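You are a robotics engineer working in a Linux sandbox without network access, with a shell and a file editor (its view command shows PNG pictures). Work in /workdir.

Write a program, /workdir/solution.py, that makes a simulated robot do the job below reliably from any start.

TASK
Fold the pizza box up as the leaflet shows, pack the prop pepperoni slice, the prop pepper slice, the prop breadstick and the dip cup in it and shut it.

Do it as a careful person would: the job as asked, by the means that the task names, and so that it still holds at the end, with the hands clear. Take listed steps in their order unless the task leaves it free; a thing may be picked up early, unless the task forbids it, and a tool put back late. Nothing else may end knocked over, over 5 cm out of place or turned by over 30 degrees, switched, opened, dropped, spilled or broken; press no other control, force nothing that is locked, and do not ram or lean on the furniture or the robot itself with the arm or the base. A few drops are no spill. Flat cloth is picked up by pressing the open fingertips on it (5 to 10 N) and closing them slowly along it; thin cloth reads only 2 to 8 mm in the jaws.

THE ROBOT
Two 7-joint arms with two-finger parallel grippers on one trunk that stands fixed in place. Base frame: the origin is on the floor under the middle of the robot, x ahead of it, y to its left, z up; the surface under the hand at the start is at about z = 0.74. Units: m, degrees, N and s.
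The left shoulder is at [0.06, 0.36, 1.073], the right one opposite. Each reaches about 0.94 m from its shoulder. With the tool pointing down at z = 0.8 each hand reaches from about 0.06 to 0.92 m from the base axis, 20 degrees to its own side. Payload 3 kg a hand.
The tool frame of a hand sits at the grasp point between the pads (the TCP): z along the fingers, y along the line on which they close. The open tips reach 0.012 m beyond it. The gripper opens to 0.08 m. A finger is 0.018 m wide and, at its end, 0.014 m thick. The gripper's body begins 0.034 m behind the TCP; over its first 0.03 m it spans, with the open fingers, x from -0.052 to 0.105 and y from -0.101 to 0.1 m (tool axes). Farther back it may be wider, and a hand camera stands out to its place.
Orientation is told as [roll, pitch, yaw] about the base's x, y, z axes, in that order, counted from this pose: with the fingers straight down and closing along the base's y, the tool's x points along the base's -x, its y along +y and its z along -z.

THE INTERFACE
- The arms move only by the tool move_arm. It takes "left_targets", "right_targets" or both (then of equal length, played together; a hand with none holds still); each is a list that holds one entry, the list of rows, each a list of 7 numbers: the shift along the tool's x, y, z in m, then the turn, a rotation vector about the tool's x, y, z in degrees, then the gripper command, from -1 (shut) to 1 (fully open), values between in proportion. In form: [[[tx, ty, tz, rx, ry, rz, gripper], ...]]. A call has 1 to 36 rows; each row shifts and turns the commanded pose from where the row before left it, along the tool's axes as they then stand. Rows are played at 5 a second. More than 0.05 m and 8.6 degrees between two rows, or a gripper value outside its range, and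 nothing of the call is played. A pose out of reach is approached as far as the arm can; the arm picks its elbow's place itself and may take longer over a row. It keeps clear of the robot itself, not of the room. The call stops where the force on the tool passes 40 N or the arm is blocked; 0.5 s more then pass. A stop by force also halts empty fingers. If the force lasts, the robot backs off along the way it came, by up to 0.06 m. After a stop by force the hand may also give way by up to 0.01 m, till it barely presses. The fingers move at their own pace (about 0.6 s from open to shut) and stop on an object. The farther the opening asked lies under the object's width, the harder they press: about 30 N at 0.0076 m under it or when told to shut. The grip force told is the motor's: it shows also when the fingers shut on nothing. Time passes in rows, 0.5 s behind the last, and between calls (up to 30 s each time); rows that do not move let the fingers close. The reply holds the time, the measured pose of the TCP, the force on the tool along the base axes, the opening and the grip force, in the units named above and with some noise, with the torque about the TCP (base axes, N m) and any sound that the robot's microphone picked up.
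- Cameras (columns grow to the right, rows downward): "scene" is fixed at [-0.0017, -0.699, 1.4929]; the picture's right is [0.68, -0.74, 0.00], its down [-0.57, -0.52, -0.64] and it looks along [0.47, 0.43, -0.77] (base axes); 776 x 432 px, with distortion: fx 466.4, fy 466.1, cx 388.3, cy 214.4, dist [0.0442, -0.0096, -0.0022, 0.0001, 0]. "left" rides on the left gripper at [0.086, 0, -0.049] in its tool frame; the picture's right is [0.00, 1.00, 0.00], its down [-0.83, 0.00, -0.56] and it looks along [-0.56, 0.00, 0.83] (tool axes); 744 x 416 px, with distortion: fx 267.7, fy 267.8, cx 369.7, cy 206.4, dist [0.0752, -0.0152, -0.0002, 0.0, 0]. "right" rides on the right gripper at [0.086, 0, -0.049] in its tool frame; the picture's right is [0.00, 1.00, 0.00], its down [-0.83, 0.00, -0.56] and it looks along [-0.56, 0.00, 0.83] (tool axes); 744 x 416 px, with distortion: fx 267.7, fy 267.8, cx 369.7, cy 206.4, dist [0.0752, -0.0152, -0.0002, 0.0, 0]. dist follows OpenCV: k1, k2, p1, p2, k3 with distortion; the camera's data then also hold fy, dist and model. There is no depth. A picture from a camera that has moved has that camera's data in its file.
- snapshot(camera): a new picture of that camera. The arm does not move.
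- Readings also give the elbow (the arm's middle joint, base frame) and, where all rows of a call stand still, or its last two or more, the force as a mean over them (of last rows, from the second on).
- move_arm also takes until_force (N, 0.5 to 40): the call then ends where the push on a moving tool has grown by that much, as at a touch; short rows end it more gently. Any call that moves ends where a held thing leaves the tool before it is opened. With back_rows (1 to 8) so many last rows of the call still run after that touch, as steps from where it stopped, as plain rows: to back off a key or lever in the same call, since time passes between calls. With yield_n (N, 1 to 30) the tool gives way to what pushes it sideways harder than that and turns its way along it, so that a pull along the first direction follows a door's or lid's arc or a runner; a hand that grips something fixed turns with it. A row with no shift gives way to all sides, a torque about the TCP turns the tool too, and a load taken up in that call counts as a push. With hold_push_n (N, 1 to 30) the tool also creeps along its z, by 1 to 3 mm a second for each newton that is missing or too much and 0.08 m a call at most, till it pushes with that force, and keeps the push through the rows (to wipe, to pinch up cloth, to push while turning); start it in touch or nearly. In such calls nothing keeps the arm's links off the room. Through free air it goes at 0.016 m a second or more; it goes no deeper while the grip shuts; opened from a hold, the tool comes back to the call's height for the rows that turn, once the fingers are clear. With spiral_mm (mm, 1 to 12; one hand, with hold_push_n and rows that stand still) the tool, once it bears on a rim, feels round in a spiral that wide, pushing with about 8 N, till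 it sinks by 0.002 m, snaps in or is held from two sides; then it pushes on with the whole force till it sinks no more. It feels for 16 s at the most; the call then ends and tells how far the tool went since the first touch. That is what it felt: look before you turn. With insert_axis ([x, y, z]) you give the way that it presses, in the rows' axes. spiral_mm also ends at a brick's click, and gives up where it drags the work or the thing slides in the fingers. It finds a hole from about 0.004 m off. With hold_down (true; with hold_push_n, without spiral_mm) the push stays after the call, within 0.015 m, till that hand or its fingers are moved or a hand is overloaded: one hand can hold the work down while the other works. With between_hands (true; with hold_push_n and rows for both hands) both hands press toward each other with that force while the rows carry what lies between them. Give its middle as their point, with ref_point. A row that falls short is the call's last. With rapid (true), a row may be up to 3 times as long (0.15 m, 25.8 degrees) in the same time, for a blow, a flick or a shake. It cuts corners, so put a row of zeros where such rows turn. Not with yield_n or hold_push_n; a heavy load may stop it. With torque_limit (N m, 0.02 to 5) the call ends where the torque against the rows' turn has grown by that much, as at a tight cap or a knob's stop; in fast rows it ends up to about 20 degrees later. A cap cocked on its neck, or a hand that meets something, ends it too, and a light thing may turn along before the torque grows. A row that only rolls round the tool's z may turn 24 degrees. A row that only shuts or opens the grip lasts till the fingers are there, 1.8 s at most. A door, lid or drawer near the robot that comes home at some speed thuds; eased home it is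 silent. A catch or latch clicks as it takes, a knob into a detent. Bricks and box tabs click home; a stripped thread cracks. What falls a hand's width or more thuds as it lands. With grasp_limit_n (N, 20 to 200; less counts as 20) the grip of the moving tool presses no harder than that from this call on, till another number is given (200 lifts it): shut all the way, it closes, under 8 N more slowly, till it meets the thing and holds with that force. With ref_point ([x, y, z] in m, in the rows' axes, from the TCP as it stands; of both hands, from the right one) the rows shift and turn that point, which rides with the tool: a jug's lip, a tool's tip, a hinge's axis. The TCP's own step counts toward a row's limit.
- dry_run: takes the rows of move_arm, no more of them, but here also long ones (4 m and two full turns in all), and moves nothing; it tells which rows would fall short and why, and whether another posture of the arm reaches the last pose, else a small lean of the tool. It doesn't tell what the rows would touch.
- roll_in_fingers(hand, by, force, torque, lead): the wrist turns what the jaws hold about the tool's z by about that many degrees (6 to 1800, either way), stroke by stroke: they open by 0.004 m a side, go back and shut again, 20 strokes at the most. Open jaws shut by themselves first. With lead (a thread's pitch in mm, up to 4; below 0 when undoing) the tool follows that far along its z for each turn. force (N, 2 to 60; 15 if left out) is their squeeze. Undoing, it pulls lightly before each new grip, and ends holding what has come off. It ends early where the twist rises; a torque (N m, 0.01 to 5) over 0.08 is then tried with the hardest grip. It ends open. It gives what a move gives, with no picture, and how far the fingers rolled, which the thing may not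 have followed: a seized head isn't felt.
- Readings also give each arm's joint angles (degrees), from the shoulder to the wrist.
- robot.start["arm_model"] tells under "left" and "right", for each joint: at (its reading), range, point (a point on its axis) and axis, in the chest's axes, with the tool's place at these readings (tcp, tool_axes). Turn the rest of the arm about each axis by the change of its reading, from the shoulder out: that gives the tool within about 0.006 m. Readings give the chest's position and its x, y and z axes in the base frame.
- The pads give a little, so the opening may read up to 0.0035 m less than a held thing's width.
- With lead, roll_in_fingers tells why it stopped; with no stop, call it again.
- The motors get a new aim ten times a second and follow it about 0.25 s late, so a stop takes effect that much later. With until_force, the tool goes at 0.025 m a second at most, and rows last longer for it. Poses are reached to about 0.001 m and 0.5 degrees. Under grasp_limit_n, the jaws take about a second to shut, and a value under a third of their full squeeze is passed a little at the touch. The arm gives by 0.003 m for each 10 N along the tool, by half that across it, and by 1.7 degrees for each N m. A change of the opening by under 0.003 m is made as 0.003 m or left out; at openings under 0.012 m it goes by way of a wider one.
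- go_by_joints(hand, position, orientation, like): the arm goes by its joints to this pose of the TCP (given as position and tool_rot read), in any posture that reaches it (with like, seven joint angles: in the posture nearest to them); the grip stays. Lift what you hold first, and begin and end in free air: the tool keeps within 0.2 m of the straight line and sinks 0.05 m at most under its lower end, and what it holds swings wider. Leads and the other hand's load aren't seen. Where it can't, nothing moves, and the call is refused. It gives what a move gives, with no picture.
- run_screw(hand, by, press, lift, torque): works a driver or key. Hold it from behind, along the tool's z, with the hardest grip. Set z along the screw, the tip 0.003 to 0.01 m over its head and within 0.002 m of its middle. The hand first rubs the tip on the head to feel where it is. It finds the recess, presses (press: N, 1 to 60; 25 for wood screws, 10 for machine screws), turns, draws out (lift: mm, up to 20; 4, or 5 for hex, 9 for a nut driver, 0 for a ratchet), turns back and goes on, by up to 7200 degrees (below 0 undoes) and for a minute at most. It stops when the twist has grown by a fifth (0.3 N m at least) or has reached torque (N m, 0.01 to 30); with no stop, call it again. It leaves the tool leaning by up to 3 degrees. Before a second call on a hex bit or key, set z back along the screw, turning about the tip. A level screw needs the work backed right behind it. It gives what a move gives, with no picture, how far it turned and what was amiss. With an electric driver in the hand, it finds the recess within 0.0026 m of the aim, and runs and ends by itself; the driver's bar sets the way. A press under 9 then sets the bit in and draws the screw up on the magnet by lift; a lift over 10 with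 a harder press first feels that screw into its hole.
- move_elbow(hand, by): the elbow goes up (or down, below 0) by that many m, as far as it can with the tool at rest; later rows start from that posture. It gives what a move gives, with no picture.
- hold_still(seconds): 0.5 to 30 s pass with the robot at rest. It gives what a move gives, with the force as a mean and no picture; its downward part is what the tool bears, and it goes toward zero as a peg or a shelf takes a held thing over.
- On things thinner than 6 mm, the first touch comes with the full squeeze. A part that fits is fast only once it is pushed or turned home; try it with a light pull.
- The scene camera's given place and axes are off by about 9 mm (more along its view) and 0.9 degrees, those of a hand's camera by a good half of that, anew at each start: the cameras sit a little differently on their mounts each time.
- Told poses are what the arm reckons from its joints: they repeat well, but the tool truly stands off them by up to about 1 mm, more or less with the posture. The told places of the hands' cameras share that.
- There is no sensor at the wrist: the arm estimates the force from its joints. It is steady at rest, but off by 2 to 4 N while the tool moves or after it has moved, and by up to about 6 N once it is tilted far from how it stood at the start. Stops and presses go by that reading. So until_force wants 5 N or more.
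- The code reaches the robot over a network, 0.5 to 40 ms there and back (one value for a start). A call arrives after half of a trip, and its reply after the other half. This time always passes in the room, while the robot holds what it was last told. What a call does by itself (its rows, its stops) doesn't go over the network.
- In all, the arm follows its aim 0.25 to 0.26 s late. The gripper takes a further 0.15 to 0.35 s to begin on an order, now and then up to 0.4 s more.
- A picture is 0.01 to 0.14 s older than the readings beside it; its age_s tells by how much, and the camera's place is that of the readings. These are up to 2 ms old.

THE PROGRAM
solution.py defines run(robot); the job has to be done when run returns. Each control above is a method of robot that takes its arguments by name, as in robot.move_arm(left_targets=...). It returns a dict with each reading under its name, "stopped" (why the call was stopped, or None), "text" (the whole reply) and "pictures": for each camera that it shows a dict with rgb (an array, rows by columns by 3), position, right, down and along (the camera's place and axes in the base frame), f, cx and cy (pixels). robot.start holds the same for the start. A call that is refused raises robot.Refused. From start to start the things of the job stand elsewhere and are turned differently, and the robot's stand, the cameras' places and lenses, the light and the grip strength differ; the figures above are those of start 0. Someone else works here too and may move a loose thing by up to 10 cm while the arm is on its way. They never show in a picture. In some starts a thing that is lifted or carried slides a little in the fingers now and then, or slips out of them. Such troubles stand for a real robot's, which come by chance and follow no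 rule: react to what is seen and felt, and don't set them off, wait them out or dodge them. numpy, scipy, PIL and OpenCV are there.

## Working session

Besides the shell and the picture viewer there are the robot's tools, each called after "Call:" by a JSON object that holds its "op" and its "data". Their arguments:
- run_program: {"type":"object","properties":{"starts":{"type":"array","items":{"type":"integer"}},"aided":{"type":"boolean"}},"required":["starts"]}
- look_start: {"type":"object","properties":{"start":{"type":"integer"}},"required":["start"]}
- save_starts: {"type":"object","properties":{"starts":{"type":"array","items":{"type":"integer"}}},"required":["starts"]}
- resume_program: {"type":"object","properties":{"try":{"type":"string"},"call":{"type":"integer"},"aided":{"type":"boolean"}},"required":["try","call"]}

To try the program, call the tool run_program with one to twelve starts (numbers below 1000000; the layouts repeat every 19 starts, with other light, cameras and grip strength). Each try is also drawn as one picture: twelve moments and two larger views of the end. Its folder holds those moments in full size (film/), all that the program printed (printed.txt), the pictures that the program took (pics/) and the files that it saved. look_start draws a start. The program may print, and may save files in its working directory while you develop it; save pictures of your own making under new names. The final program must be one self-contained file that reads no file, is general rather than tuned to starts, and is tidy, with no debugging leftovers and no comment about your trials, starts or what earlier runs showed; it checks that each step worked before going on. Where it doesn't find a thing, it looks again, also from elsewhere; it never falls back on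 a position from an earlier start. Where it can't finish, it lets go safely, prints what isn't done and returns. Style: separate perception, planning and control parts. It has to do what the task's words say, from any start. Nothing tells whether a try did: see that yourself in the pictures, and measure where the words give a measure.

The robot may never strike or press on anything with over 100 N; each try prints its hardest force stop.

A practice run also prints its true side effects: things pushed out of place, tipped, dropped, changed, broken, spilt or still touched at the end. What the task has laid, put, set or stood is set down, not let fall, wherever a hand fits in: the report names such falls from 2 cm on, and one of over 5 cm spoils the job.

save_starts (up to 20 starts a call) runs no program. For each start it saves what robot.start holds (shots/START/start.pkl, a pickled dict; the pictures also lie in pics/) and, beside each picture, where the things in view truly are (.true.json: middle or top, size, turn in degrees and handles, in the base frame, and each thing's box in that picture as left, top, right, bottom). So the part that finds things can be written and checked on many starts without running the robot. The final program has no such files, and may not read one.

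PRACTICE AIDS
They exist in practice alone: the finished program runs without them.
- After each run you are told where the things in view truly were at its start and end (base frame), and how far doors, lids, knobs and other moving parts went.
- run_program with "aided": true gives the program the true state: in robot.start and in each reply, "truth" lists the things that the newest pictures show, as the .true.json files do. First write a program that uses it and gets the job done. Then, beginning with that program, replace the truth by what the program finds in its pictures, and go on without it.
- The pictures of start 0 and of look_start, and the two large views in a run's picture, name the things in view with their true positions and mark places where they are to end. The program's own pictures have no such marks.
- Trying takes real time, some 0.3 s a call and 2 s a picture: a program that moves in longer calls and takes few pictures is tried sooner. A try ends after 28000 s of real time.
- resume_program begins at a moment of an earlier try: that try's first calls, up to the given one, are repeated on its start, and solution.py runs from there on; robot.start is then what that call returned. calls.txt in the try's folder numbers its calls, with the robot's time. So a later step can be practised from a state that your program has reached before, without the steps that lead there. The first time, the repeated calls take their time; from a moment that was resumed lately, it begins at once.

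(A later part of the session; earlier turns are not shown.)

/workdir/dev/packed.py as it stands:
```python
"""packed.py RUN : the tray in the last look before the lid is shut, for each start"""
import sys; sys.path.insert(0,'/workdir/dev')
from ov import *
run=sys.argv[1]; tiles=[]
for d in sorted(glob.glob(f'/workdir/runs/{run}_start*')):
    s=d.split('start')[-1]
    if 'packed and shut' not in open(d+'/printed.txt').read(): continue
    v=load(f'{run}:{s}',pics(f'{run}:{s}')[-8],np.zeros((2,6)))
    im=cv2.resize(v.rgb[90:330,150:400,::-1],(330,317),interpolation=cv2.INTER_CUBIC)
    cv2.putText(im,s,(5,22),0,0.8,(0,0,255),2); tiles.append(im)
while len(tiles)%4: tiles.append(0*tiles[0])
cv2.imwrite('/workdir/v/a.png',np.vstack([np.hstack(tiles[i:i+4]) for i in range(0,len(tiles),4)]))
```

```bash
cd /workdir && python dev/packed.py 100 && grep -n "^def \|^class \|    def " src/c_planning.py src/d_control.py src/e_job.py; cat runs/100_start113/printed.txt; tail -40 runs/100_start113/calls.txt | cut -c1-220
```

```text
src/c_planning.py:11:def on_box(box, point, axes, opening=None, spot=(0, 0, TIP)):
src/c_planning.py:17:def low_corner(lean, y=0.0):
src/c_planning.py:22:def shifted(pose, by):
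src/c_planning.py:26:def hovering(pose, height=HOVER):
src/c_planning.py:30:def drawn_back(pose):
src/c_planning.py:36:def upright(hand, pose):
src/c_planning.py:40:def from_shoulder(hand, pose):
src/c_planning.py:45:def plain_posture(hand, pose):
src/c_planning.py:52:def at_ease(hand, pose):
src/c_planning.py:61:def can_take(hand, pose, table):
src/c_planning.py:70:def standoff(pose, table):
src/c_planning.py:79:def survey_poses(wide):
src/c_planning.py:88:def viewing_poses(box):
src/c_planning.py:95:def tray_view(box):
src/c_planning.py:99:def calibration_poses(box):
src/c_planning.py:110:def working_places(table):
src/c_planning.py:122:def working_room(box, ahead, grid):
src/c_planning.py:124:    def area(pose, u, back, front):
src/c_planning.py:145:def pushed(box, spot, length):
src/c_planning.py:154:def push_path(box, spot, length, yaw, lean):
src/c_planning.py:163:def plan_push(box, goal, table, props, avoid=()):
src/c_planning.py:165:    def distance(b):
src/c_planning.py:169:    def room(points):
src/c_planning.py:200:def is_clear(pose, box, props):
src/c_planning.py:213:def plan_grasp(prop, box, others, table):
src/c_planning.py:235:def carried_to(grasp, prop, goal):
src/c_planning.py:242:def plan_parking(grasp, prop, others, room, table):
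src/c_planning.py:263:def plan_packing(grasp, prop, box, others):
src/c_planning.py:298:def pin_pose(box, pin):
src/c_planning.py:304:class Crease:
src/c_planning.py:307:    def __init__(self, box, name):
src/c_planning.py:311:    def finger(self, s, z, lean, opening, y):
src/c_planning.py:316:    def pad(self, s, z):
src/c_planning.py:320:    def back(self, s, z, lean=SKIM_LEAN):
src/c_planning.py:324:    def pad_offset(self, measured, s, z):
src/c_planning.py:329:    def move_by(self, s, z):
src/c_planning.py:332:    def prying(self, bite, top=32):
src/c_planning.py:341:    def bending(self, start, bite, peak):
src/c_planning.py:343:        def on_edge(angle, bite):
src/c_planning.py:348:        def face(angle, radius):
src/c_planning.py:361:def ear_pose(box, name, angle, gap=0.0, rise=0.0):
src/c_planning.py:370:def wall_grip(box, name):
src/c_planning.py:377:def pitched(box, pose, v, angle):
src/c_planning.py:383:def front_back(box, v, z, lean, opening=0.0):
src/c_planning.py:388:def front_pad(box, v, z, lean, opening):
src/c_planning.py:393:def inner_wall_point(angle, curl, reach):
src/c_planning.py:399:def front_raising(box):
src/c_planning.py:407:def front_righting(box):
src/c_planning.py:413:def front_rolling(box):
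src/c_planning.py:421:def astride_front(box, z, opening=None, v=93.0):
src/c_planning.py:426:def lid_point(total, reach):
src/c_planning.py:433:def behind_lid(box, v, z, lean, depth=9):
src/c_planning.py:438:def lid_pose(box, total, reach, lean, depth=9):
src/c_planning.py:442:def before_front(box, v, z):
src/d_control.py:7:class Arms:
src/d_control.py:10:    def __init__(self, robot):
src/d_control.py:16:    def measured(self, hand):
src/d_control.py:21:    def support(self, hand):
src/d_control.py:25:    def sync(self, hand):
src/d_control.py:29:    def view(self, hand):
src/d_control.py:33:    def rows(self, hand, path, step, swing):
src/d_control.py:53:    def move_both(self, paths, step=45.0, swing=8.0, **options):
src/d_control.py:72:    def halt(self, openings):
src/d_control.py:76:    def take(self, reading):
src/d_control.py:80:    def move(self, hand, path, step=45.0, swing=8.0, **options):
src/d_control.py:83:    def touch(self, hand, path, step, force=6):
src/d_control.py:91:    def knead(self, hand, pose, repeats=3):
src/d_control.py:103:    def lost_load(self):
src/d_control.py:106:    def swing(self, hand, pose):
src/d_control.py:117:    def is_twisted(self, hand):
src/d_control.py:122:    def grip(self, hand, opening, rows=4, **options):
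src/d_control.py:127:    def wait(self, seconds):
src/d_control.py:130:    def lift(self, hand, height=HOVER):
src/d_control.py:140:class Hands:
src/d_control.py:143:    def __init__(self, arms):
src/d_control.py:151:    def go(self, poses, box):
src/d_control.py:171:    def line_up(self, box, poses):
src/d_control.py:180:    def make_way(self, hand, path):
src/d_control.py:187:    def hover(self, hand, pose, box):
src/d_control.py:197:    def back_off(self):
src/d_control.py:206:    def ease_off(self, hand):
src/d_control.py:210:    def put_back(self, hand):
src/d_control.py:216:    def let_go(self, hand):
src/d_control.py:220:    def draw_out(self, hand):
src/d_control.py:230:    def push(self, hand, path, box):
src/d_control.py:248:    def take_wall(self, box, name):
src/d_control.py:257:    def drag(self, box, name, goal):
src/d_control.py:267:    def pin(self, box, pin, against=np.zeros(3), force=27.0):
src/d_control.py:280:    def pry(self, hand, crease, bite):
src/d_control.py:303:    def fold(self, box, name, more_bite, more_bend):
src/d_control.py:330:    def fold_ears(self, box, end, names, more_bend):
src/d_control.py:345:    def fold_front(self, box, state):
src/d_control.py:370:    def raise_front(self, box, grip):
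src/d_control.py:380:    def pinch_front(self, box):
src/d_control.py:393:    def click_front(self, box):
src/d_control.py:411:    def raise_lid(self, box):
src/d_control.py:429:    def shut_lid(self, box):
src/d_control.py:431:        def pusher(total, reach=45):
src/d_control.py:450:    def seat_lid(self, box):
src/d_control.py:452:        def presser(total):
src/d_control.py:462:    def pick_up(self, prop, grasp, height):
src/d_control.py:477:    def carry(self, hand, path, step=20):
src/d_control.py:491:    def set_down(self, hand, pose, opening):
src/e_job.py:14:def guesses(box, crease):
src/e_job.py:28:class Job:
src/e_job.py:31:    def __init__(self, robot):
src/e_job.py:37:    def steps(self):
src/e_job.py:50:    def views_from(self, poses):
src/e_job.py:54:    def notice(self, views, wanted='', grid=Grid((550, 50), 560, 1.5)):
src/e_job.py:68:    def survey(self):
src/e_job.py:86:    def calibrate(self):
src/e_job.py:96:    def look(self, *creases):
src/e_job.py:115:    def estimate(views, box, creases):
src/e_job.py:121:    def find_prop(self, kind):
src/e_job.py:130:    def achieve(self, what, is_done, action, creases=(), tries=4):
src/e_job.py:144:    def stands(self, name):
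src/e_job.py:147:    def front_state(self):
src/e_job.py:155:    def places_ahead(self):
src/e_job.py:158:    def others(self, kind):
src/e_job.py:161:    def grasp_for(self, kind):
src/e_job.py:164:    def approach(self, kind):
src/e_job.py:182:    def move_prop(self, grasp, goal, opening):
src/e_job.py:192:    def park(self, kind, grasp):
src/e_job.py:199:    def in_the_way(self):
src/e_job.py:205:    def clear_room(self):
src/e_job.py:206:        def park_all(_):
src/e_job.py:212:    def keep_place(self):
src/e_job.py:214:        def is_there():
src/e_job.py:217:        def bring(_):
src/e_job.py:238:    def lay_out(self):
src/e_job.py:239:        def measure(attempt):
src/e_job.py:248:    def fold(self, name):
src/e_job.py:249:        def action(attempt):
src/e_job.py:256:    def fold_sides(self):
src/e_job.py:260:    def fold_ears(self):
src/e_job.py:264:            def action(attempt):
src/e_job.py:270:    def fold_front(self):
src/e_job.py:271:        def action(_):
src/e_job.py:280:        def is_locked():
src/e_job.py:286:    def fold_lid_rim(self):
src/e_job.py:290:    def lid_angle(self):
src/e_job.py:293:    def raise_lid(self):
src/e_job.py:294:        def action(_):
src/e_job.py:301:    def pack(self):
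src/e_job.py:306:    def put_in(self, kind):
src/e_job.py:308:        def is_in():
src/e_job.py:312:        def action(_):
src/e_job.py:333:    def shut(self):
src/e_job.py:334:        def is_shut():
src/e_job.py:337:        def seat(attempt):
src/e_job.py:346:def run(robot):
pack the pepperoni slice: the prop is not where it was seen
pack the pepperoni slice: a pose was out of reach
pack the pepperoni slice: a pose was out of reach
pack the pepperoni slice: a pose was out of reach
pack the pepperoni slice: a pose was out of reach
pack the pepperoni slice: a pose was out of reach
Stopped: could not pack the pepperoni slice. Not done: pack the props, shut the box.
385 716.5 s move_arm
386 716.5 s snapshot
387 718.7 s move_arm
388 720.8 s move_arm
389 722.7 s move_arm
390 724.4 s move_arm
391 725.5 s move_arm
392 726.9 s move_arm
393 728.4 s move_arm
394 731.9 s move_arm
395 731.9 s snapshot
396 731.9 s snapshot
397 735.7 s move_arm
398 735.7 s snapshot
399 737.5 s move_arm
400 739.7 s move_arm
401 741.5 s move_arm
402 743.2 s move_arm
403 744.3 s move_arm
404 745.8 s move_arm
405 747.3 s move_arm
406 750.8 s move_arm
407 750.8 s snapshot
408 750.8 s snapshot
409 754.4 s move_arm
410 754.4 s snapshot
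411 756.5 s move_arm
412 758.6 s move_arm
413 759.8 s move_arm
414 761.5 s move_arm
415 762.6 s move_arm
416 764.1 s move_arm
417 765.6 s move_arm
418 769.1 s move_arm
419 769.1 s snapshot
420 769.1 s snapshot
421 772.1 s move_arm
422 773.2 s move_arm
423 774.9 s move_arm
424 776.0 s move_arm
```

View /workdir/v/a.png

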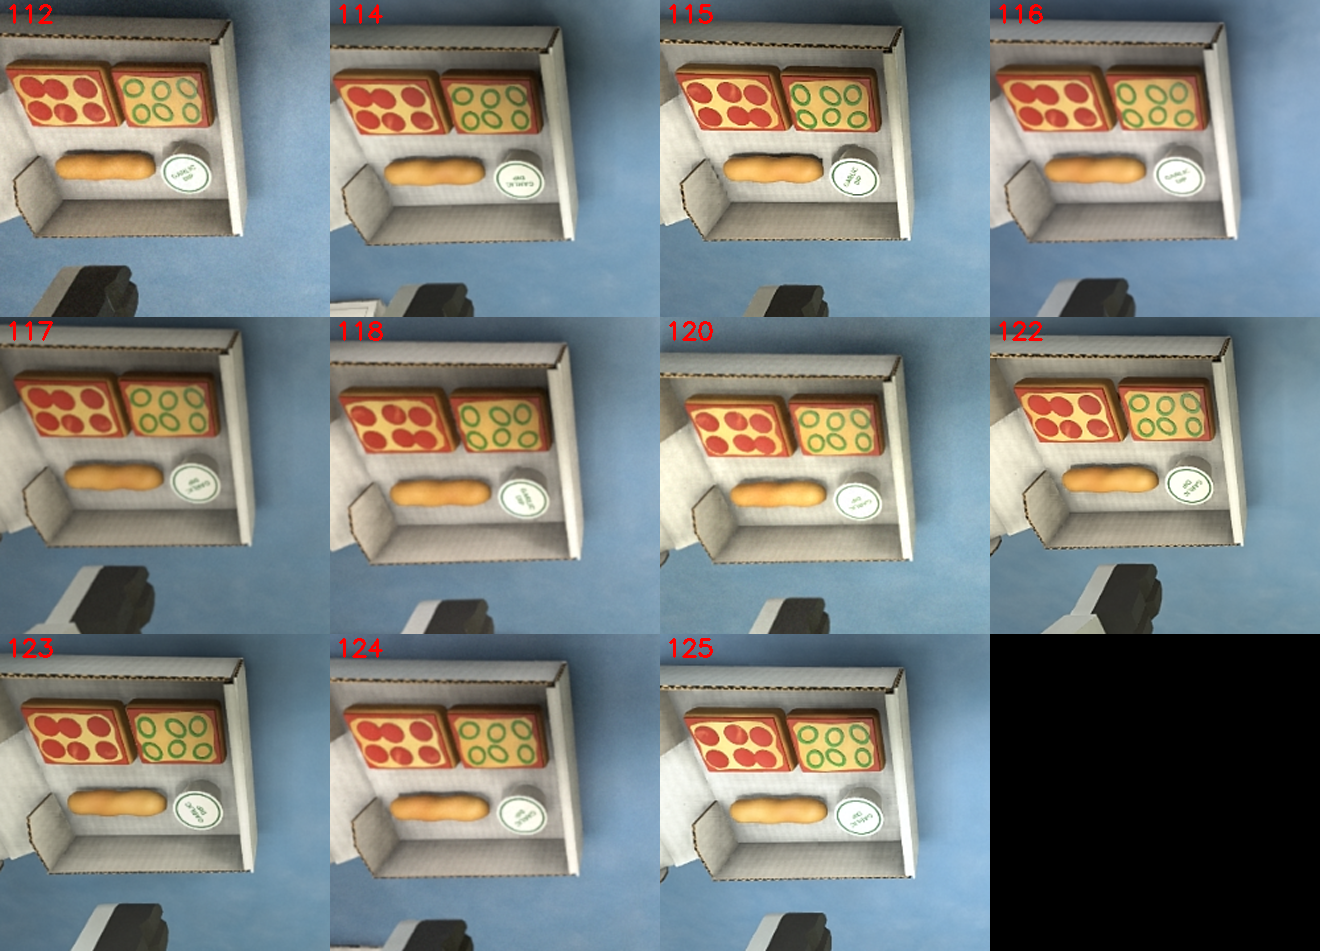

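View /workdir/runs/100_start113/film.png

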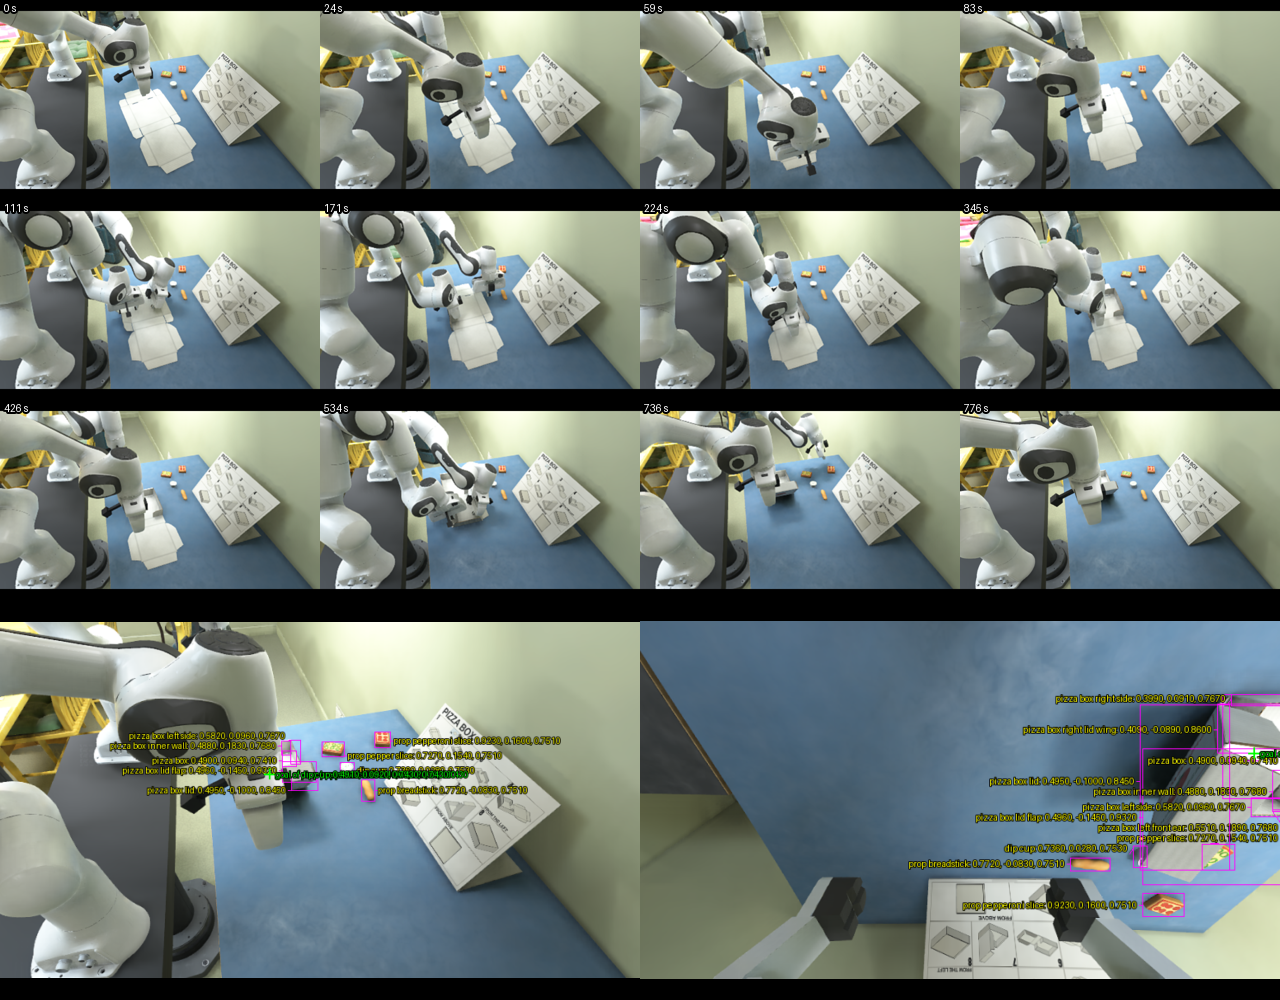

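```bash
cd /workdir && sed -n 1,80p src/c_planning.py; sed -n 195,297p src/c_planning.py
```

```text
# ======================================================================================
# Planning
# ======================================================================================

HOVER = 130.0           # fingertips at this height pass over the box and the props
OUTWARD = {'left': 1, 'right': -1}      # the way along v in which each hand leaves the other alone


def on_box(box, point, axes, opening=None, spot=(0, 0, TIP)):
    """The pose that brings a spot of the hand to a point of the box frame."""
    axes = box.axes @ axes
    return Pose(box.to_table(point) - axes @ spot, axes, opening)


def low_corner(lean, y=0.0):
    """The middle of the fingertip's rounded corner that is lowest when the hand leans toward its camera."""
    return (5 * np.sign(lean), y, TIP - CORNER)


def shifted(pose, by):
    return pose._replace(position=pose.position + by)


def hovering(pose, height=HOVER):
    return shifted(pose, Z * max(0.0, height - (pose.position + TIP * pose.axes[:, 2])[2]))


def drawn_back(pose):
    """The pose at hovering height from which the fingers point at this one."""
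    rise = hovering(pose).position[2] - pose.position[2]
    return shifted(pose, pose.axes[:, 2] * rise / pose.axes[2, 2])


def upright(hand, pose):
    return pose._replace(axes=hand_axes(hand_yaw(hand, pose.axes)))


def from_shoulder(hand, pose):
    """Where the wrist is, counted from the shoulder."""
    return pose.position - 210 * pose.axes[:, 2] - SHOULDERS[hand]


def plain_posture(hand, pose):
    """Joint angles near those with which the arm takes an upright pose with its elbow on top."""
    wrist, mirror = from_shoulder(hand, pose), -OUTWARD[hand]
    bearing = np.degrees(np.arctan2(wrist[1], wrist[0]))
    return [mirror * bearing, 0, 0, 140, 0, 45, mirror * (bearing - hand_yaw(hand, pose.axes))]


def at_ease(hand, pose):
    """The pose moved to where the arm is neither folded up tight nor stretched out."""
    while np.linalg.norm(from_shoulder(hand, pose)[:2]) < 320:
        pose = shifted(pose, 5 * X)
    while np.linalg.norm(from_shoulder(hand, pose)) > 770:
        pose = shifted(pose, -5 * unit(from_shoulder(hand, pose) * [1, 1, 0]))
    return pose


def can_take(hand, pose, table):
    """Is the pose within the arm's reach, with the arm clear of the trunk and the hand of the leaflet?"""
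    wrist = from_shoulder(hand, pose)
    return (310 < np.linalg.norm(wrist[:2]) < 82 + np.sqrt(719 ** 2 - wrist[2] ** 2)
            and -OUTWARD[hand] * wrist[1] < 2 * wrist[0]
            and abs(hand_yaw(hand, pose.axes) - YAW_MIDDLE[hand]) < YAW_PLAY
            and table.fixed_room(np.vstack([HAND_BODY @ pose.axes.T + pose.position, *finger_shapes(pose)])).min() > 7)


def standoff(pose, table):
    """The pose drawn toward the robot until the hand can turn freely."""
    while table.fixed_room(pose.position * [1, 1, 0]) < 130 and pose.position[0] > 450:
        pose = shifted(pose, -10 * X)
    return pose


# --- Places to look from and to work at -------------------------------------------------

def survey_poses(wide):
    """Pairs of poses whose pictures cover the table."""
# --- Taking and setting down the props --------------------------------------------------

Grasp = namedtuple('Grasp', 'hand pose width upright')


def is_clear(pose, box, props):
    """Can the open hand come straight down to this pose without meeting the box or these props?"""
    grid = Grid(pose.position, 130, 2.0)
    corners = box.corners()
    fingers = grid.paint([f[f[:, 2] < 35] for f in finger_shapes(pose, 2) if f[:, 2].min() < 35])
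    if (fingers & grid.paint([p.hull for p in props])).any():
        return False
    if (grid.paint(finger_shapes(pose, -3)) & grid.paint([c for c in corners if c[:, 2].max() > 8])).any():
        return False
    body = (HAND_BODY @ pose.axes.T + pose.position)[np.abs(HAND_BODY[:, 0]) < 60]
    return not (grid.paint([body]) & grid.paint([c for c in corners if c[:, 2].max() > body[:, 2].min() - 2])).any()


def plan_grasp(prop, box, others, table):
    """The plainest grasp of a prop: upright and across its short side where reach and room allow."""
    shape = prop.shape
    sides = [(yaw, shape.width, 0) for yaw in range(90, 450, 30 if shape.width == shape.length else 180)]
    if 'slice' in prop.kind:
        sides += [(yaw, shape.length, 30) for yaw in (0, 180)]
    tilts = (0, -10, 10) if prop.kind == 'breadstick' else (0,)
    options = [(penalty + abs(lean) + 2 * abs(tilt) + (24 - gap) / 4 + lift + 60 * (hand == 'right')
                + abs(wrap(prop.pose[2] + yaw - 0.7 * YAW_MIDDLE[hand])) / 60,
                hand, prop.pose[2] + yaw, width, lean, tilt, gap, lift)
               for hand in HANDS for yaw, width, penalty in sides for lean in (0, -10, 10, -20, 20, -28, 28)
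               for tilt in tilts for gap in (24, 10) for lift in (0, 3)]
    for _, hand, yaw, width, lean, tilt, gap, lift in sorted(options):
        axes = hand_axes(yaw) @ turn(Y, lean) @ turn(X, tilt)
        opening = min(OPEN, width + gap)
        tips = raised(prop.pose[:2], prop.z + shape.grip + lift + (opening / 2 + FINGER) * abs(sind(tilt)) / 2)
        pose = Pose(tips - TIP * axes[:, 2], axes, opening)
        if all(can_take(hand, p, table) for p in (pose, hovering(pose))) and is_clear(pose, box, others):
            return Grasp(hand, pose, width, hand == 'left' and lean == tilt == 0 and width == shape.width)
    return None


def carried_to(grasp, prop, goal):
    """The hand's pose that puts the grasped prop where goal has it."""
    spin = turn(Z, goal.pose[2] - prop.pose[2])
    offset = grasp.pose.position - raised(prop.pose[:2], prop.z)
    return Pose(raised(goal.pose[:2], goal.z) + spin @ offset, spin @ grasp.pose.axes, None)


def plan_parking(grasp, prop, others, room, table):
    """The prop at a place outside the working room, where the left hand can take it upright."""
    grid = table.grid
    reach = np.linalg.norm(grid.points - SHOULDERS['left'][:2], axis=2)
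    own_reach = np.linalg.norm(grid.points - SHOULDERS[grasp.hand][:2], axis=2)
    radius = prop.shape.length / 2 + 8
    slack = np.min([grid.distance(room) - radius, table.from_edge - radius, table.from_fixed - 115,
                    770 - reach, 790 - own_reach, reach - 335]
                   + [np.linalg.norm(grid.points - p.pose[:2], axis=2) - radius - p.shape.length / 2 - 20
                      for p in others], 0)
    merit = np.minimum(slack, 15) - 0.02 * np.linalg.norm(grid.points - prop.pose[:2], axis=2)
    best = np.unravel_index(merit.argmax(), merit.shape)
    if slack[best] < -12:
        return None
    for spin in sorted(range(-180, 180, 15), key=lambda a: abs(wrap(prop.pose[2] + a, 180)) + abs(a) / 4):
        goal = prop.put_at(grid.points[best], prop.pose[2] + spin, 0.0)
        if can_take(grasp.hand, carried_to(grasp, prop, goal)._replace(opening=OPEN), table):
            return goal
    return None


def plan_packing(grasp, prop, box, others):
    """The prop in its slot or at the nearest free place, turned so that the hand closes along u."""
    shape, grid = prop.shape, Grid(box.origin, 130, 1.0)
    yaw = prop.pose[2] + box.pose[2] - 90 - hand_yaw('left', grasp.pose.axes)
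    taken = grid.grown(grid.paint([p.hull for p in others]), 2)
    room = SIDE_U - 25 - shape.width / 2, END_V - 12 - shape.length / 2
    shifts = sorted(((u, v) for u in range(-100, 101, 4) for v in range(-100, 101, 4)), key=np.linalg.norm)
    for place in (place for place in np.add(shape.slot, shifts) if np.all(np.abs(place) < room)):
        goal = prop.put_at(box.to_table(raised(place, 0)), yaw, CARD)
        fingers = finger_shapes(carried_to(grasp, prop, goal)._replace(opening=grasp.width))
        if not (taken & grid.paint([goal.hull] + [f[f[:, 2] < 35] for f in fingers])).any():
            return goal
    return None


# --- Folding ----------------------------------------------------------------------------

# One hand pins the card down at a point while the other works; it may lean toward its camera.
Pin = namedtuple('Pin', 'hand point yaw lean opening')
# A panel that is lifted off the table by its edge: where along the crease, and how far it is
# bent, since a crease keeps only about 0.6 of that. bite is the fingers' preload on the edge.
# The hand leans back from the panel, and aside to keep its wrist off the other arm.
Fold = namedtuple('Fold', 'hand place yaw height peak bite lean aside pin')
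FOLDS = {
    'near wall': Fold('right', -25, 90, WALL, 151, 6.5, 8, 0, Pin('left', (54, 20), -180, 24, 70)),
    'far wall': Fold('left', 22, -90, WALL, 161, 7.0, 8, 16, Pin('right', (-52, -18), 0, 10, OPEN)),
    'flap': Fold('right', 0, 0, FLAP, 135, 5.5, 8, 0, Pin('left', (0, -170), -90, 0, 70)),
    'near wing': Fold('right', -280, 90, WING, 166, 7.0, 6, 0, Pin('left', (54, -235), -180, 23, 70)),
    'far wing': Fold('left', -218, -90, WING, 166, 7.0, 4, 16, Pin('right', (-51, -262), 0, 10, OPEN)),
}
EAR_HANDS = {'front': ('left', Pin('right', (0, -152), 0, 0, 70)), 'back': ('right', Pin('left', (0, 152), 0, 0, 70))}
EAR_PEAK = 150
SKIM_LEAN = 2.3         # just enough to keep the inner finger off the card
```

```bash
cd /workdir && sed -n 1,228p src/d_control.py; sed -n 445,520p src/d_control.py
```

```text
# ======================================================================================
# Control
# ======================================================================================

class Arms:
    """Moves the hands along paths of poses, and keeps their readings."""

    def __init__(self, robot):
        self.robot, self.reading = robot, robot.start
        self.command = {hand: self.measured(hand) for hand in HANDS}
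        self.mounts = np.zeros((len(HANDS), 6))
        self.clicks = 0

    def measured(self, hand):
        axes = Rotation.from_euler('xyz', self.reading[f'{hand}_tool_rot'], degrees=True).as_matrix() @ DOWN
        return Pose(np.array(self.reading[f'{hand}_position']) * 1000 - TABLE_ORIGIN, axes,
                    self.reading[f'{hand}_gripper_width'] * 1000)

    def support(self, hand):
        """The upward force on a hand."""
        return self.reading[f'{hand}_force'][2]

    def sync(self, hand):
        """Count the next moves from where the hand is measured to be. For free air only."""
        self.command[hand] = self.measured(hand)._replace(opening=self.command[hand].opening)

    def view(self, hand):
        picture = self.robot.snapshot(camera=hand)['pictures'][hand]
        return View(hand, picture, self.mounts[HANDS.index(hand)], finger_shapes(self.measured(hand), 6))

    def rows(self, hand, path, step, swing):
        """The rows that take a hand along a path, and the pose in which they leave it."""
        at, rows, path = self.command[hand], [], list(path)
        while path:
            goal = path.pop(0)
            if goal.opening is None:
                goal = goal._replace(opening=at.opening)
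            yaws = hand_yaw(hand, at.axes), hand_yaw(hand, goal.axes)
            if abs(yaws[0] - yaws[1]) > 120:
                path.insert(0, goal)
                goal = Pose((at.position + goal.position) / 2, hand_axes(np.mean(yaws)), goal.opening)
            shift = goal.position - at.position
            spin = Rotation.from_matrix(at.axes.T @ goal.axes).as_rotvec(degrees=True)
            count = max(1, int(np.ceil(max(np.linalg.norm(shift) / step, np.linalg.norm(spin) / swing) - 1e-6)))
            for done in range(count):
                axes = at.axes @ Rotation.from_rotvec(spin * done / count, degrees=True).as_matrix()
                rows.append([*(shift @ axes / count / 1000), *(spin / count), np.clip(goal.opening / 40 - 1, -1, 1)])
            at = goal
        return rows, at

    def move_both(self, paths, step=45.0, swing=8.0, **options):
        """Play a path for each hand named; raises Setback where a hand is stopped or falls short."""
        plans = {hand: self.rows(hand, path, step, swing) for hand, path in paths.items()}
        length = max(len(rows) for rows, _ in plans.values())
        for rows, _ in plans.values():
            rows += [[0.0] * 6 + rows[-1][6:]] * (length - len(rows))
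        for first in range(0, length, 36):
            targets = {f'{hand}_targets': [np.array(rows[first:first + 36]).tolist()]
                       for hand, (rows, _) in plans.items()}
            try:
                self.take(self.robot.move_arm(**targets, **options))
            except self.robot.Refused as refusal:
                self.halt({})
                raise Setback(f'a move was refused: {refusal}') from refusal
            if self.reading['stopped'] or 'out of reach' in self.reading['text']:
                self.halt({hand: (rows[first][6] + 1) * 40 for hand, (rows, _) in plans.items()})
                raise Setback(self.reading['stopped'] or 'a pose was out of reach')
        self.command.update({hand: end for hand, (_, end) in plans.items()})

    def halt(self, openings):
        for hand in HANDS:
            self.command[hand] = self.measured(hand)._replace(opening=openings.get(hand, self.command[hand].opening))

    def take(self, reading):
        self.reading = reading
        self.clicks += sum(line.count('click') for line in reading['text'].splitlines() if 'heard' in line)

    def move(self, hand, path, step=45.0, swing=8.0, **options):
        self.move_both({hand: path}, step, swing, **options)

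    def touch(self, hand, path, step, force=6):
        """Follow a path until the hand meets something."""
        try:
            self.move(hand, path, step, until_force=force)
        except Setback:
            if not self.reading['stopped'] or self.lost_load():
                raise

    def knead(self, hand, pose, repeats=3):
        """Ease the fingers to a pose on card that gives way in jerks, which may stop them or seem a lost load."""
        for tries_left in (2, 1, 0):
            try:
                self.move(hand, [pose] * repeats, 6, 5)
                return
            except Setback:
                if self.lost_load():
                    return
                if not tries_left:
                    raise

    def lost_load(self):
        return 'left the tool' in str(self.reading['stopped'])

    def swing(self, hand, pose):
        """Go to an upright pose by the joints, in a plain posture. For free air only."""
        try:
            self.take(self.robot.go_by_joints(
                hand=hand, position=((pose.position + TABLE_ORIGIN) / 1000).tolist(),
                orientation=Rotation.from_matrix(pose.axes @ DOWN).as_euler('xyz', degrees=True).tolist(),
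                like=plain_posture(hand, pose)))
        except self.robot.Refused:
            pass
        self.sync(hand)

    def is_twisted(self, hand):
        """Have the upper arm and the forearm rolled out of the plain posture, as they do by and by?"""
        joints = self.reading[f'{hand}_joint angles']
        return max(abs(joints[2]), abs(joints[4])) > 20

    def grip(self, hand, opening, rows=4, **options):
        """Set the fingers with the hand at rest; returns the opening they reach."""
        self.move(hand, [self.command[hand]._replace(opening=opening)] * rows, **options)
        return self.measured(hand).opening

    def wait(self, seconds):
        self.take(self.robot.hold_still(seconds=seconds))

    def lift(self, hand, height=HOVER):
        """Take the load off a hand and raise it straight up."""
        self.move(hand, [shifted(self.measured(hand), 4 * Z)._replace(opening=None),
                         hovering(self.command[hand], height)])


CREASE_SET = 10         # seconds for which a fold is held, so that the crease takes it
FIRM, GENTLE = 200, 20  # limits of the grip


class Hands:
    """The things the hands can do. Each starts and ends with the hands above the work."""

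    def __init__(self, arms):
        self.arms, self.table = arms, None
        self.pressing = {}      # by hand: the shift that takes it off the panel it bends
        self.holding = {}       # by hand: the opening that lets go of the wall it grips
        self.laden = {}         # by hand: the grasp with which it took the prop it carries

    # --- Getting about

    def go(self, poses, box):
        """Bring both hands to poses of their own: first up, then apart, then over."""
        arms, apart = self.arms, {}
        poses = {hand: at_ease(hand, pose) for hand, pose in poses.items()}
        for hand, goal in poses.items():
            at, out = hovering(arms.command[hand]), OUTWARD[hand] * box.axes[:, 1]
            further = max(0, (goal.position - at.position) @ out)
            apart[hand] = [at] + [at_ease(hand, upright(hand, shifted(at, by * out)))
                                  for by in (min(further, 100), further)]
        try:
            for stage in (slice(0, 1), slice(1, 3)):
                arms.move_both({hand: path[stage] for hand, path in apart.items()})
            arms.move_both({hand: [goal, goal] for hand, goal in poses.items()})
            astray = [hand for hand in poses if arms.is_twisted(hand)]
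        except Setback:
            self.back_off()
            astray = poses
        for hand in astray:
            arms.swing(hand, poses[hand])

    def line_up(self, box, poses):
        """Turn each hand to the yaw of its pose well out on its own side of it, at hovering height."""
        beside = {}
        for hand, pose in poses.items():
            v = OUTWARD[hand] * box.from_table(pose.position)[1]
            out = max(120, (140 if hand == 'left' else 260) - v) * OUTWARD[hand] * box.axes[:, 1]
            beside[hand] = [at_ease(hand, upright(hand, shifted(hovering(pose, 150), out)))]
        self.arms.move_both(beside)

    def make_way(self, hand, path):
        """Take the other hand out to its own side if this one's path comes near it."""
        other = HANDS[1 - HANDS.index(hand)]
        y = self.arms.command[other].position[1]
        if min(OUTWARD[other] * (y - pose.position[1]) for pose in path) < 350:
            self.arms.move(other, [Pose(np.array([400, OUTWARD[other] * 540, 300]), hand_axes(0), None)])

    def hover(self, hand, pose, box):
        """Go above a pose, leaning only at the last, and make sure that the box has not moved meanwhile."""
        above = hovering(pose)
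        way = self.arms.command[hand].position - above.position
        near = shifted(above, way * 100 / max(100, np.linalg.norm(way)))
        self.arms.move(hand, [at_ease(hand, upright(hand, near)), above, above])
        seen, share = fit_box([self.arms.view(hand)], box, reaches=(6, 4, 2))
        if share < 0.35 or np.linalg.norm((seen.pose - box.pose) * [1, 1, 3]) > 6:
            raise Setback('the box is not where it was seen')

    def back_off(self):
        """After a setback: set down or let go what is held, and draw the hands out."""
        for action in (self.ease_off, self.put_back, self.let_go, self.draw_out):
            for hand in HANDS:
                try:
                    action(hand)
                except Setback:
                    self.arms.wait(1)

    def ease_off(self, hand):
        if hand in self.pressing:
            self.arms.move(hand, [shifted(self.arms.command[hand], self.pressing.pop(hand))], 8)

    def put_back(self, hand):
        if hand in self.laden:
            pose = self.laden[hand].pose
            self.carry(hand, [hovering(p, 75)._replace(opening=None) for p in (self.arms.command[hand], pose)])
            self.set_down(hand, pose._replace(opening=None), pose.opening)

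    def let_go(self, hand):
        if hand in self.holding:
            self.arms.grip(hand, self.holding.pop(hand), grasp_limit_n=FIRM)

    def draw_out(self, hand):
        at = self.arms.measured(hand)._replace(opening=None)
        out = shifted(at, -50 * at.axes[:, 2])
        above = standoff(hovering(out), self.table) if self.table else hovering(out)
        self.arms.move(hand, [shifted(at, 3 * Z), out, hovering(out), above], 20)
        if OUTWARD[hand] * above.position[1] < 300:
            self.arms.move(hand, [shifted(above, 120 * OUTWARD[hand] * Y)])

    # --- Moving the box
        for total in (178, 184, 188):
            arms.move('right', [pusher(total)], 2)
        arms.wait(CREASE_SET)
        arms.lift('right', 200)

    def seat_lid(self, box):
        """Press the front of the shut lid down between the walls."""
        def presser(total):
            return on_box(box, (0, *lid_point(total, 165)), hand_axes(-90), 60)

        self.hover('left', presser(180), box)
        self.arms.move('left', [presser(170)])
        self.arms.move('left', [presser(182)] * 3, 3)
        self.arms.lift('left')

    # --- Moving the props

    def pick_up(self, prop, grasp, height):
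        """Take a prop from above it and lift it so far."""
        arms, hand, pose = self.arms, grasp.hand, grasp.pose
        arms.move(hand, [drawn_back(pose)] + [shifted(pose, (30 + 15 * prop.z) * Z)] * 2)
        if filled_share(arms.view(hand), prop) < 0.85:
            raise Setback('the prop is not where it was seen')
        arms.sync(hand)
        arms.move(hand, [pose], 6, until_force=9)
        self.holding[hand] = pose.opening
        if abs(arms.grip(hand, 0, 8, grasp_limit_n=GENTLE) - grasp.width + 2) > 6:
            raise Setback('the fingers did not close on the prop')
        del self.holding[hand]
        self.laden[hand] = grasp
        self.carry(hand, [shifted(pose, height * Z)._replace(opening=None)])

    def carry(self, hand, path, step=20):
        """Move with a prop; in short steps, only until it meets something."""
        arms = self.arms
        try:
            if step < 10:
                arms.touch(hand, path, step, 7)
            else:
                arms.move(hand, path, step, 6)
        finally:
            if arms.lost_load() or arms.measured(hand).opening < self.laden[hand].width - 10:
                self.holding[hand] = min(OPEN, self.laden.pop(hand).width + 6)
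        if hand not in self.laden:
            raise Setback('the prop slipped out')

    def set_down(self, hand, pose, opening):
        """Lower the held prop until it stands, and let go."""
        arms = self.arms
        arms.sync(hand)
        self.carry(hand, [shifted(pose, 6 * Z), shifted(pose, -0.7 * Z)], 5)
        if arms.measured(hand).position[2] > pose.position[2] + 12:
            raise Setback('the prop met something on its way down')
        del self.laden[hand]
        arms.grip(hand, opening, 5)
        arms.move(hand, [hovering(arms.command[hand], 70), hovering(arms.command[hand])], 25, grasp_limit_n=FIRM)
```

```bash
cd /workdir && sed -n 1,400p src/e_job.py
```

```text
# ======================================================================================
# The job
# ======================================================================================

FRONT = ('front wall', 'wall top', 'inner wall')
FRONT_SHAPES = ((0, 0), (8, 8), (25, 25), (45, 45), (80, 10), (55, 50), (32, 72), (70, 70), (70, 108), (87, 93))
TRAY_LOCKED = dict.fromkeys(FRONT + ('near wall', 'far wall', 'near front ear', 'far front ear'), 89.5)
KEPT_SHARE = 0.57       # of a fold, once the card has sprung back
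LEAST_ANGLE = {'wall': 74, 'ear': 72, 'flap': 70, 'wing': 88}


def guesses(box, crease):
    """The states of the panels beyond a crease among which a look chooses."""
    ears = [name for name in CREASES if PANELS[name].parent == crease and 'ear' in name.split()]
    if ears and max(box.angles[ear] for ear in ears) < 20:
        return [{crease: a, **dict.fromkeys(ears, -bent)} for a in range(0, 100, 3) for bent in (0, 6, 12, 17)
                if a > 60 or not bent]
    if crease == 'front wall':
        return [dict(zip(FRONT, (a, *shape))) for a in range(0, 100, 4) for shape in FRONT_SHAPES]
    if crease == 'back wall':
        return [{'back wall': min(90, 0.78 * total) + d, 'lid': total - min(90, 0.78 * total) - d}
                for total in range(0, 188, 2) for d in (-20, -10, 0) if min(90, 0.78 * total) + d >= 0]
    return [{crease: a} for a in range(0, 130, 3)]


class Job:
    """Looks, decides what is to be done next, has it done and looks again."""

    def __init__(self, robot):
        self.arms = Arms(robot)
        self.hands = Hands(self.arms)
        self.box = self.table = self.places = None
        self.props, self.packed, self.in_sight, self.doubts = {}, set(), set(), []

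    def steps(self):
        return [('find the blank and the props', self.survey),
                ('lay the blank out', self.lay_out),
                ('fold the side walls', self.fold_sides),
                ('fold the ears', self.fold_ears),
                ('fold the front wall', self.fold_front),
                ('fold the flap and the wings', self.fold_lid_rim),
                ('stand the lid up', self.raise_lid),
                ('pack the props', self.pack),
                ('shut the box', self.shut)]

    # --- Looking

    def views_from(self, poses):
        self.hands.go(poses, self.box or Box(0, 0, 0))
        return [self.arms.view(hand) for hand in poses]

    def notice(self, views, wanted='', grid=Grid((550, 50), 560, 1.5)):
        """Take note of the props not yet packed that the views show; is the wanted one among them?

        A slice that lies face down is taken for the wanted one.
        """
        seen = best_sightings(views, grid, self.box, self.table.edge_room(grid.points) > 4,
                              [self.props[kind] for kind in self.packed])
        if 'slice' in seen and 'slice' in wanted:
            seen.setdefault(wanted, seen['slice']._replace(kind=wanted))
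        for kind in (seen.keys() & KINDS.keys()) - self.packed:
            self.props[kind] = seen[kind]
            self.in_sight.add(kind)
        return wanted in seen

    def survey(self):
        views = []
        for wide in (0, 1, -0.6):
            for poses in survey_poses(wide):
                views += self.views_from(poses)
            box = search_box(views[-6:], Box(550, -150, 0), 400, range(-180, 180, 6))
            self.arms.mounts[:] = 0
            box, share = fit_box(views, box, reaches=(16, 10, 6, 4, 3, 2), mounts=self.arms.mounts)
            if share > 0.55:
                self.box, self.table = box, Table(views, box)
                self.hands.table = self.table
                self.places = working_places(self.table)
                self.notice(views)
                if len(self.props) == len(KINDS):
                    return
            views = views if share > 0.55 else []
        raise Unfinished('the blank or a prop is nowhere to be seen')

    def calibrate(self):
        views = [view for poses in calibration_poses(self.box) + [viewing_poses(self.box)]
                 for view in self.views_from(poses)]
        mounts = self.arms.mounts.copy()
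        box, share = fit_box(views, self.box, reaches=(8, 5, 3, 2, 2), mounts=self.arms.mounts)
        if share < 0.65:
            self.arms.mounts[:] = mounts
            raise Setback('the close views of the blank do not agree')
        self.box = box

    def look(self, *creases):
        """See where the box is now, and how these creases stand."""
        for higher in (0, 0, 60, 110):
            poses = {hand: shifted(pose, higher * Z) for hand, pose in viewing_poses(self.box).items()}
            views = self.views_from(poses)
            box, share = self.estimate(views, self.box, creases)
            if share < 0.6:
                found = search_box(views, box, 150 + higher, range(-48, 49, 4))
                found = fit_box(views, found, reaches=(16, 10, 6, 4))[0]
                box, share = max((box, share), self.estimate(views, found, creases), key=lambda e: e[1])
            if share > 0.45:
                moved = np.linalg.norm((box.pose - self.box.pose) * [1, 1, 3])
                self.box = box
                if moved < 50:
                    self.notice(views[:1])
                    return
        raise Unfinished('the box is not to be seen')

    @staticmethod
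    def estimate(views, box, creases):
        box = fit_box(views, box, reaches=(10, 5, 3))[0]
        for crease in creases:
            box = search_creases(views, box, crease, guesses(box, crease))
        return fit_box(views, box, [name for name in CREASES if abs(box.angles[name]) > 4], (4, 3, 2, 2))

    def find_prop(self, kind):
        """Look for a prop in the tray, then all over the table."""
        for rounds in [[tray_view(self.box)]] + [survey_poses(wide) for wide in (0, 1, -0.6)]:
            if self.notice([view for poses in rounds for view in self.views_from(poses)], kind):
                return
        raise Unseen(f'the {kind} is nowhere to be seen')

    # --- Trying

    def achieve(self, what, is_done, action, creases=(), tries=4):
        """Repeat an action, which is told the number of its try, until a look shows that it is done."""
        for attempt in range(tries):
            if is_done():
                return
            try:
                action(attempt)
            except Setback as setback:
                print(f'{what}: {setback}')
                self.hands.back_off()
            self.look(*creases)
        if not is_done():
            raise Unfinished(f'could not {what}')

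    def stands(self, name):
        return self.box.angles[name] > LEAST_ANGLE[name.split()[-1]]

    def front_state(self):
        curl = self.box.angles['wall top'] + self.box.angles['inner wall']
        if curl > 130 and self.stands('front wall'):
            return 'rolled'
        return 'curled' if curl > 60 and self.box.angles['front wall'] > 30 else 'flat'

    # --- Keeping the box and the props where the hands can work

    def places_ahead(self):
        return self.places[2 if self.stands('near wing') else 1 if self.front_state() == 'rolled' else 0:]

    def others(self, kind):
        return [prop for name, prop in self.props.items() if name != kind]

    def grasp_for(self, kind):
        return plan_grasp(self.props[kind], self.box, self.others(kind), self.table)

    def approach(self, kind):
        """Go above a prop, look at it from there and return its grasp."""
        for _ in range(4):
            place, grasp = self.props[kind].pose[:2], self.grasp_for(kind)
            if grasp is None:
                self.find_prop(kind)
                continue
            above = drawn_back(grasp.pose)
            self.hands.make_way(grasp.hand, [above])
            self.arms.move(grasp.hand, [standoff(above, self.table), above, above])
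            if not self.notice([self.arms.view(grasp.hand)], kind, Grid(place, 260, 1.2)):
                self.find_prop(kind)
            elif np.linalg.norm(self.props[kind].pose[:2] - place) < 12:
                again = self.grasp_for(kind)
                if again and again.hand == grasp.hand:
                    return again
        raise Setback(f'no hand can get at the {kind}')

    def move_prop(self, grasp, goal, opening):
        prop, hand = self.props[goal.kind], grasp.hand
        pose = carried_to(grasp, prop, goal)
        height = 34 if max(self.box.angles.values()) < 10 else 64
        self.hands.pick_up(prop, grasp, height - prop.z)
        self.hands.carry(hand, [standoff(self.arms.command[hand], self.table), shifted(pose, (height - goal.z) * Z)])
        self.hands.set_down(hand, pose, min(OPEN, opening))
        self.props[goal.kind] = goal
        self.in_sight.discard(goal.kind)

    def park(self, kind, grasp):
        room = working_room(self.box, self.places_ahead(), self.table.grid)
        goal = plan_parking(grasp, self.props[kind], self.others(kind), room, self.table)
        if goal is None:
            raise Unfinished(f'there is no room for the {kind}')
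        self.move_prop(grasp, goal, grasp.width + 14)

    def in_the_way(self):
        """The props that lie in the working room."""
        grid = self.table.grid
        room = grid.distance(working_room(self.box, self.places_ahead(), grid))
        return [kind for kind, prop in self.props.items() if grid.look_up(room, prop.hull).min() < 4]

    def clear_room(self):
        def park_all(_):
            for kind in sorted(self.in_the_way(), key=lambda name: -self.props[name].pose[1]):
                self.park(kind, self.approach(kind))

        self.achieve('clear the props away', lambda: not self.in_the_way(), park_all, tries=5)

    def keep_place(self):
        """Clear the working room, and bring the box to its place if it is not there."""
        def is_there():
            return np.all(np.abs(self.box.pose - goal) < [14, 18, 4])

        def bring(_):
            self.clear_room()
            if self.stands('near wall'):
                self.hands.drag(self.box, 'front wall' if self.front_state() == 'rolled' else 'near wall', goal)
                self.box = self.box.moved_to(goal)
                return
            scene = self.box, goal, self.table, self.props.values()
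            push = plan_push(*scene, failed) or plan_push(*scene)
            if push is None:
                raise Unfinished('the blank cannot be pushed to where both hands reach it')
            failed.append((push.hand, push.spot))
            self.hands.push(push.hand, push.path, self.box)
            failed.pop()
            self.box = push.result

        goal, failed = self.places_ahead()[0], []
        self.clear_room()
        self.achieve('bring the box to its place', is_there, bring, tries=12)

    # --- The steps

    def lay_out(self):
        def measure(attempt):
            self.calibrate()
            measured.append(attempt)

        measured = []
        self.look()
        self.keep_place()
        self.achieve('measure the blank', lambda: measured, measure)

    def fold(self, name):
        def action(attempt):
            self.keep_place()
            self.hands.fold(self.box, name, min(attempt, 2), 4 * attempt if self.box.angles[name] > 60 else 0)
            self.box = self.box.folded({name: KEPT_SHARE * FOLDS[name].peak})

        self.achieve(f'fold the {name}', lambda: self.stands(name), action, [name], tries=5)

    def fold_sides(self):
        self.fold('near wall')
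        self.fold('far wall')

    def fold_ears(self):
        for end in ('front', 'back'):
            ears = [f'{side} {end} ear' for side in ('far', 'near')]

            def action(attempt):
                self.keep_place()
                self.hands.fold_ears(self.box, end, [ear for ear in ears if not self.stands(ear)], 5 * attempt)

            self.achieve(f'fold the {end} ears', lambda: all(map(self.stands, ears)), action, ears)

    def fold_front(self):
        def action(_):
            if self.front_state() != 'rolled':
                self.keep_place()
            self.hands.fold_front(self.box, self.front_state())
            self.box = self.box.folded(TRAY_LOCKED)
            presses.append(self.arms.clicks)
            if self.arms.clicks >= 2:
                loose.clear()

        def is_locked():
            return not loose or (len(presses) >= 3 and self.front_state() == 'rolled')

        presses, loose = [], ['near wall', 'far wall', 'front wall']
        self.achieve('lock the front wall', is_locked, action, loose, tries=6)

    def fold_lid_rim(self):
        for name in ('flap', 'near wing', 'far wing'):
            self.fold(name)

    def lid_angle(self):
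        return self.box.angles['back wall'] + self.box.angles['lid']

    def raise_lid(self):
        def action(_):
            self.keep_place()
            self.hands.raise_lid(self.box)
            self.box = self.box.folded({'back wall': 40, 'lid': 11})

        self.achieve('stand the lid up', lambda: self.lid_angle() > 40, action, ['back wall'])

    def pack(self):
        for kind in KINDS:
            self.put_in(kind)
            self.packed.add(kind)

    def put_in(self, kind):
        """Set a prop down in the tray. One that has fallen in is set down anew if a hand can get at it."""
        def is_in():
            return (kind in self.in_sight and self.box.holds(self.props[kind])
                    and ('laid' in progress or not self.grasp_for(kind)))

        def action(_):
            grasp = self.approach(kind)
            if not grasp.upright:
                self.park(kind, grasp)
                return
            goal = plan_packing(grasp, self.props[kind], self.box, self.others(kind))
            if goal is None:
                raise Unfinished(f'there is no room in the tray for the {kind}')
            progress.add('taken')
            self.move_prop(grasp, goal, grasp.width + 6)
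            progress.add('laid')
            self.notice([self.arms.view(grasp.hand)], kind, Grid(self.box.origin, 200, 1.2))

        progress = set()
        try:
            self.achieve(f'pack the {kind}', is_in, action, tries=6)
        except Unseen:
            if not progress:
                raise
            self.doubts.append(f'the {kind} was taken to the tray and is off the table, but cannot be made out in it')

    def shut(self):
        def is_shut():
            return self.lid_angle() > 175

        def seat(attempt):
            self.hands.seat_lid(self.box)
            presses.append(attempt)

        presses = []
        self.achieve('shut the lid', is_shut, lambda _: self.hands.shut_lid(self.box), ['back wall'])
        self.achieve('seat the lid', lambda: presses and is_shut(), seat, ['back wall'])


def run(robot):
    job = Job(robot)
    steps = job.steps()
    for done, (_, step) in enumerate(steps):
        try:
            step()
        except (Setback, Unfinished) as reason:
            job.hands.back_off()
            print(f'Stopped: {reason}. Not done: {", ".join(name for name, _ in steps[done:])}.')
            break
    else:
        print('The box is folded, packed and shut.')
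    for doubt in job.doubts:
        print(f'Not sure: {doubt}.')
```

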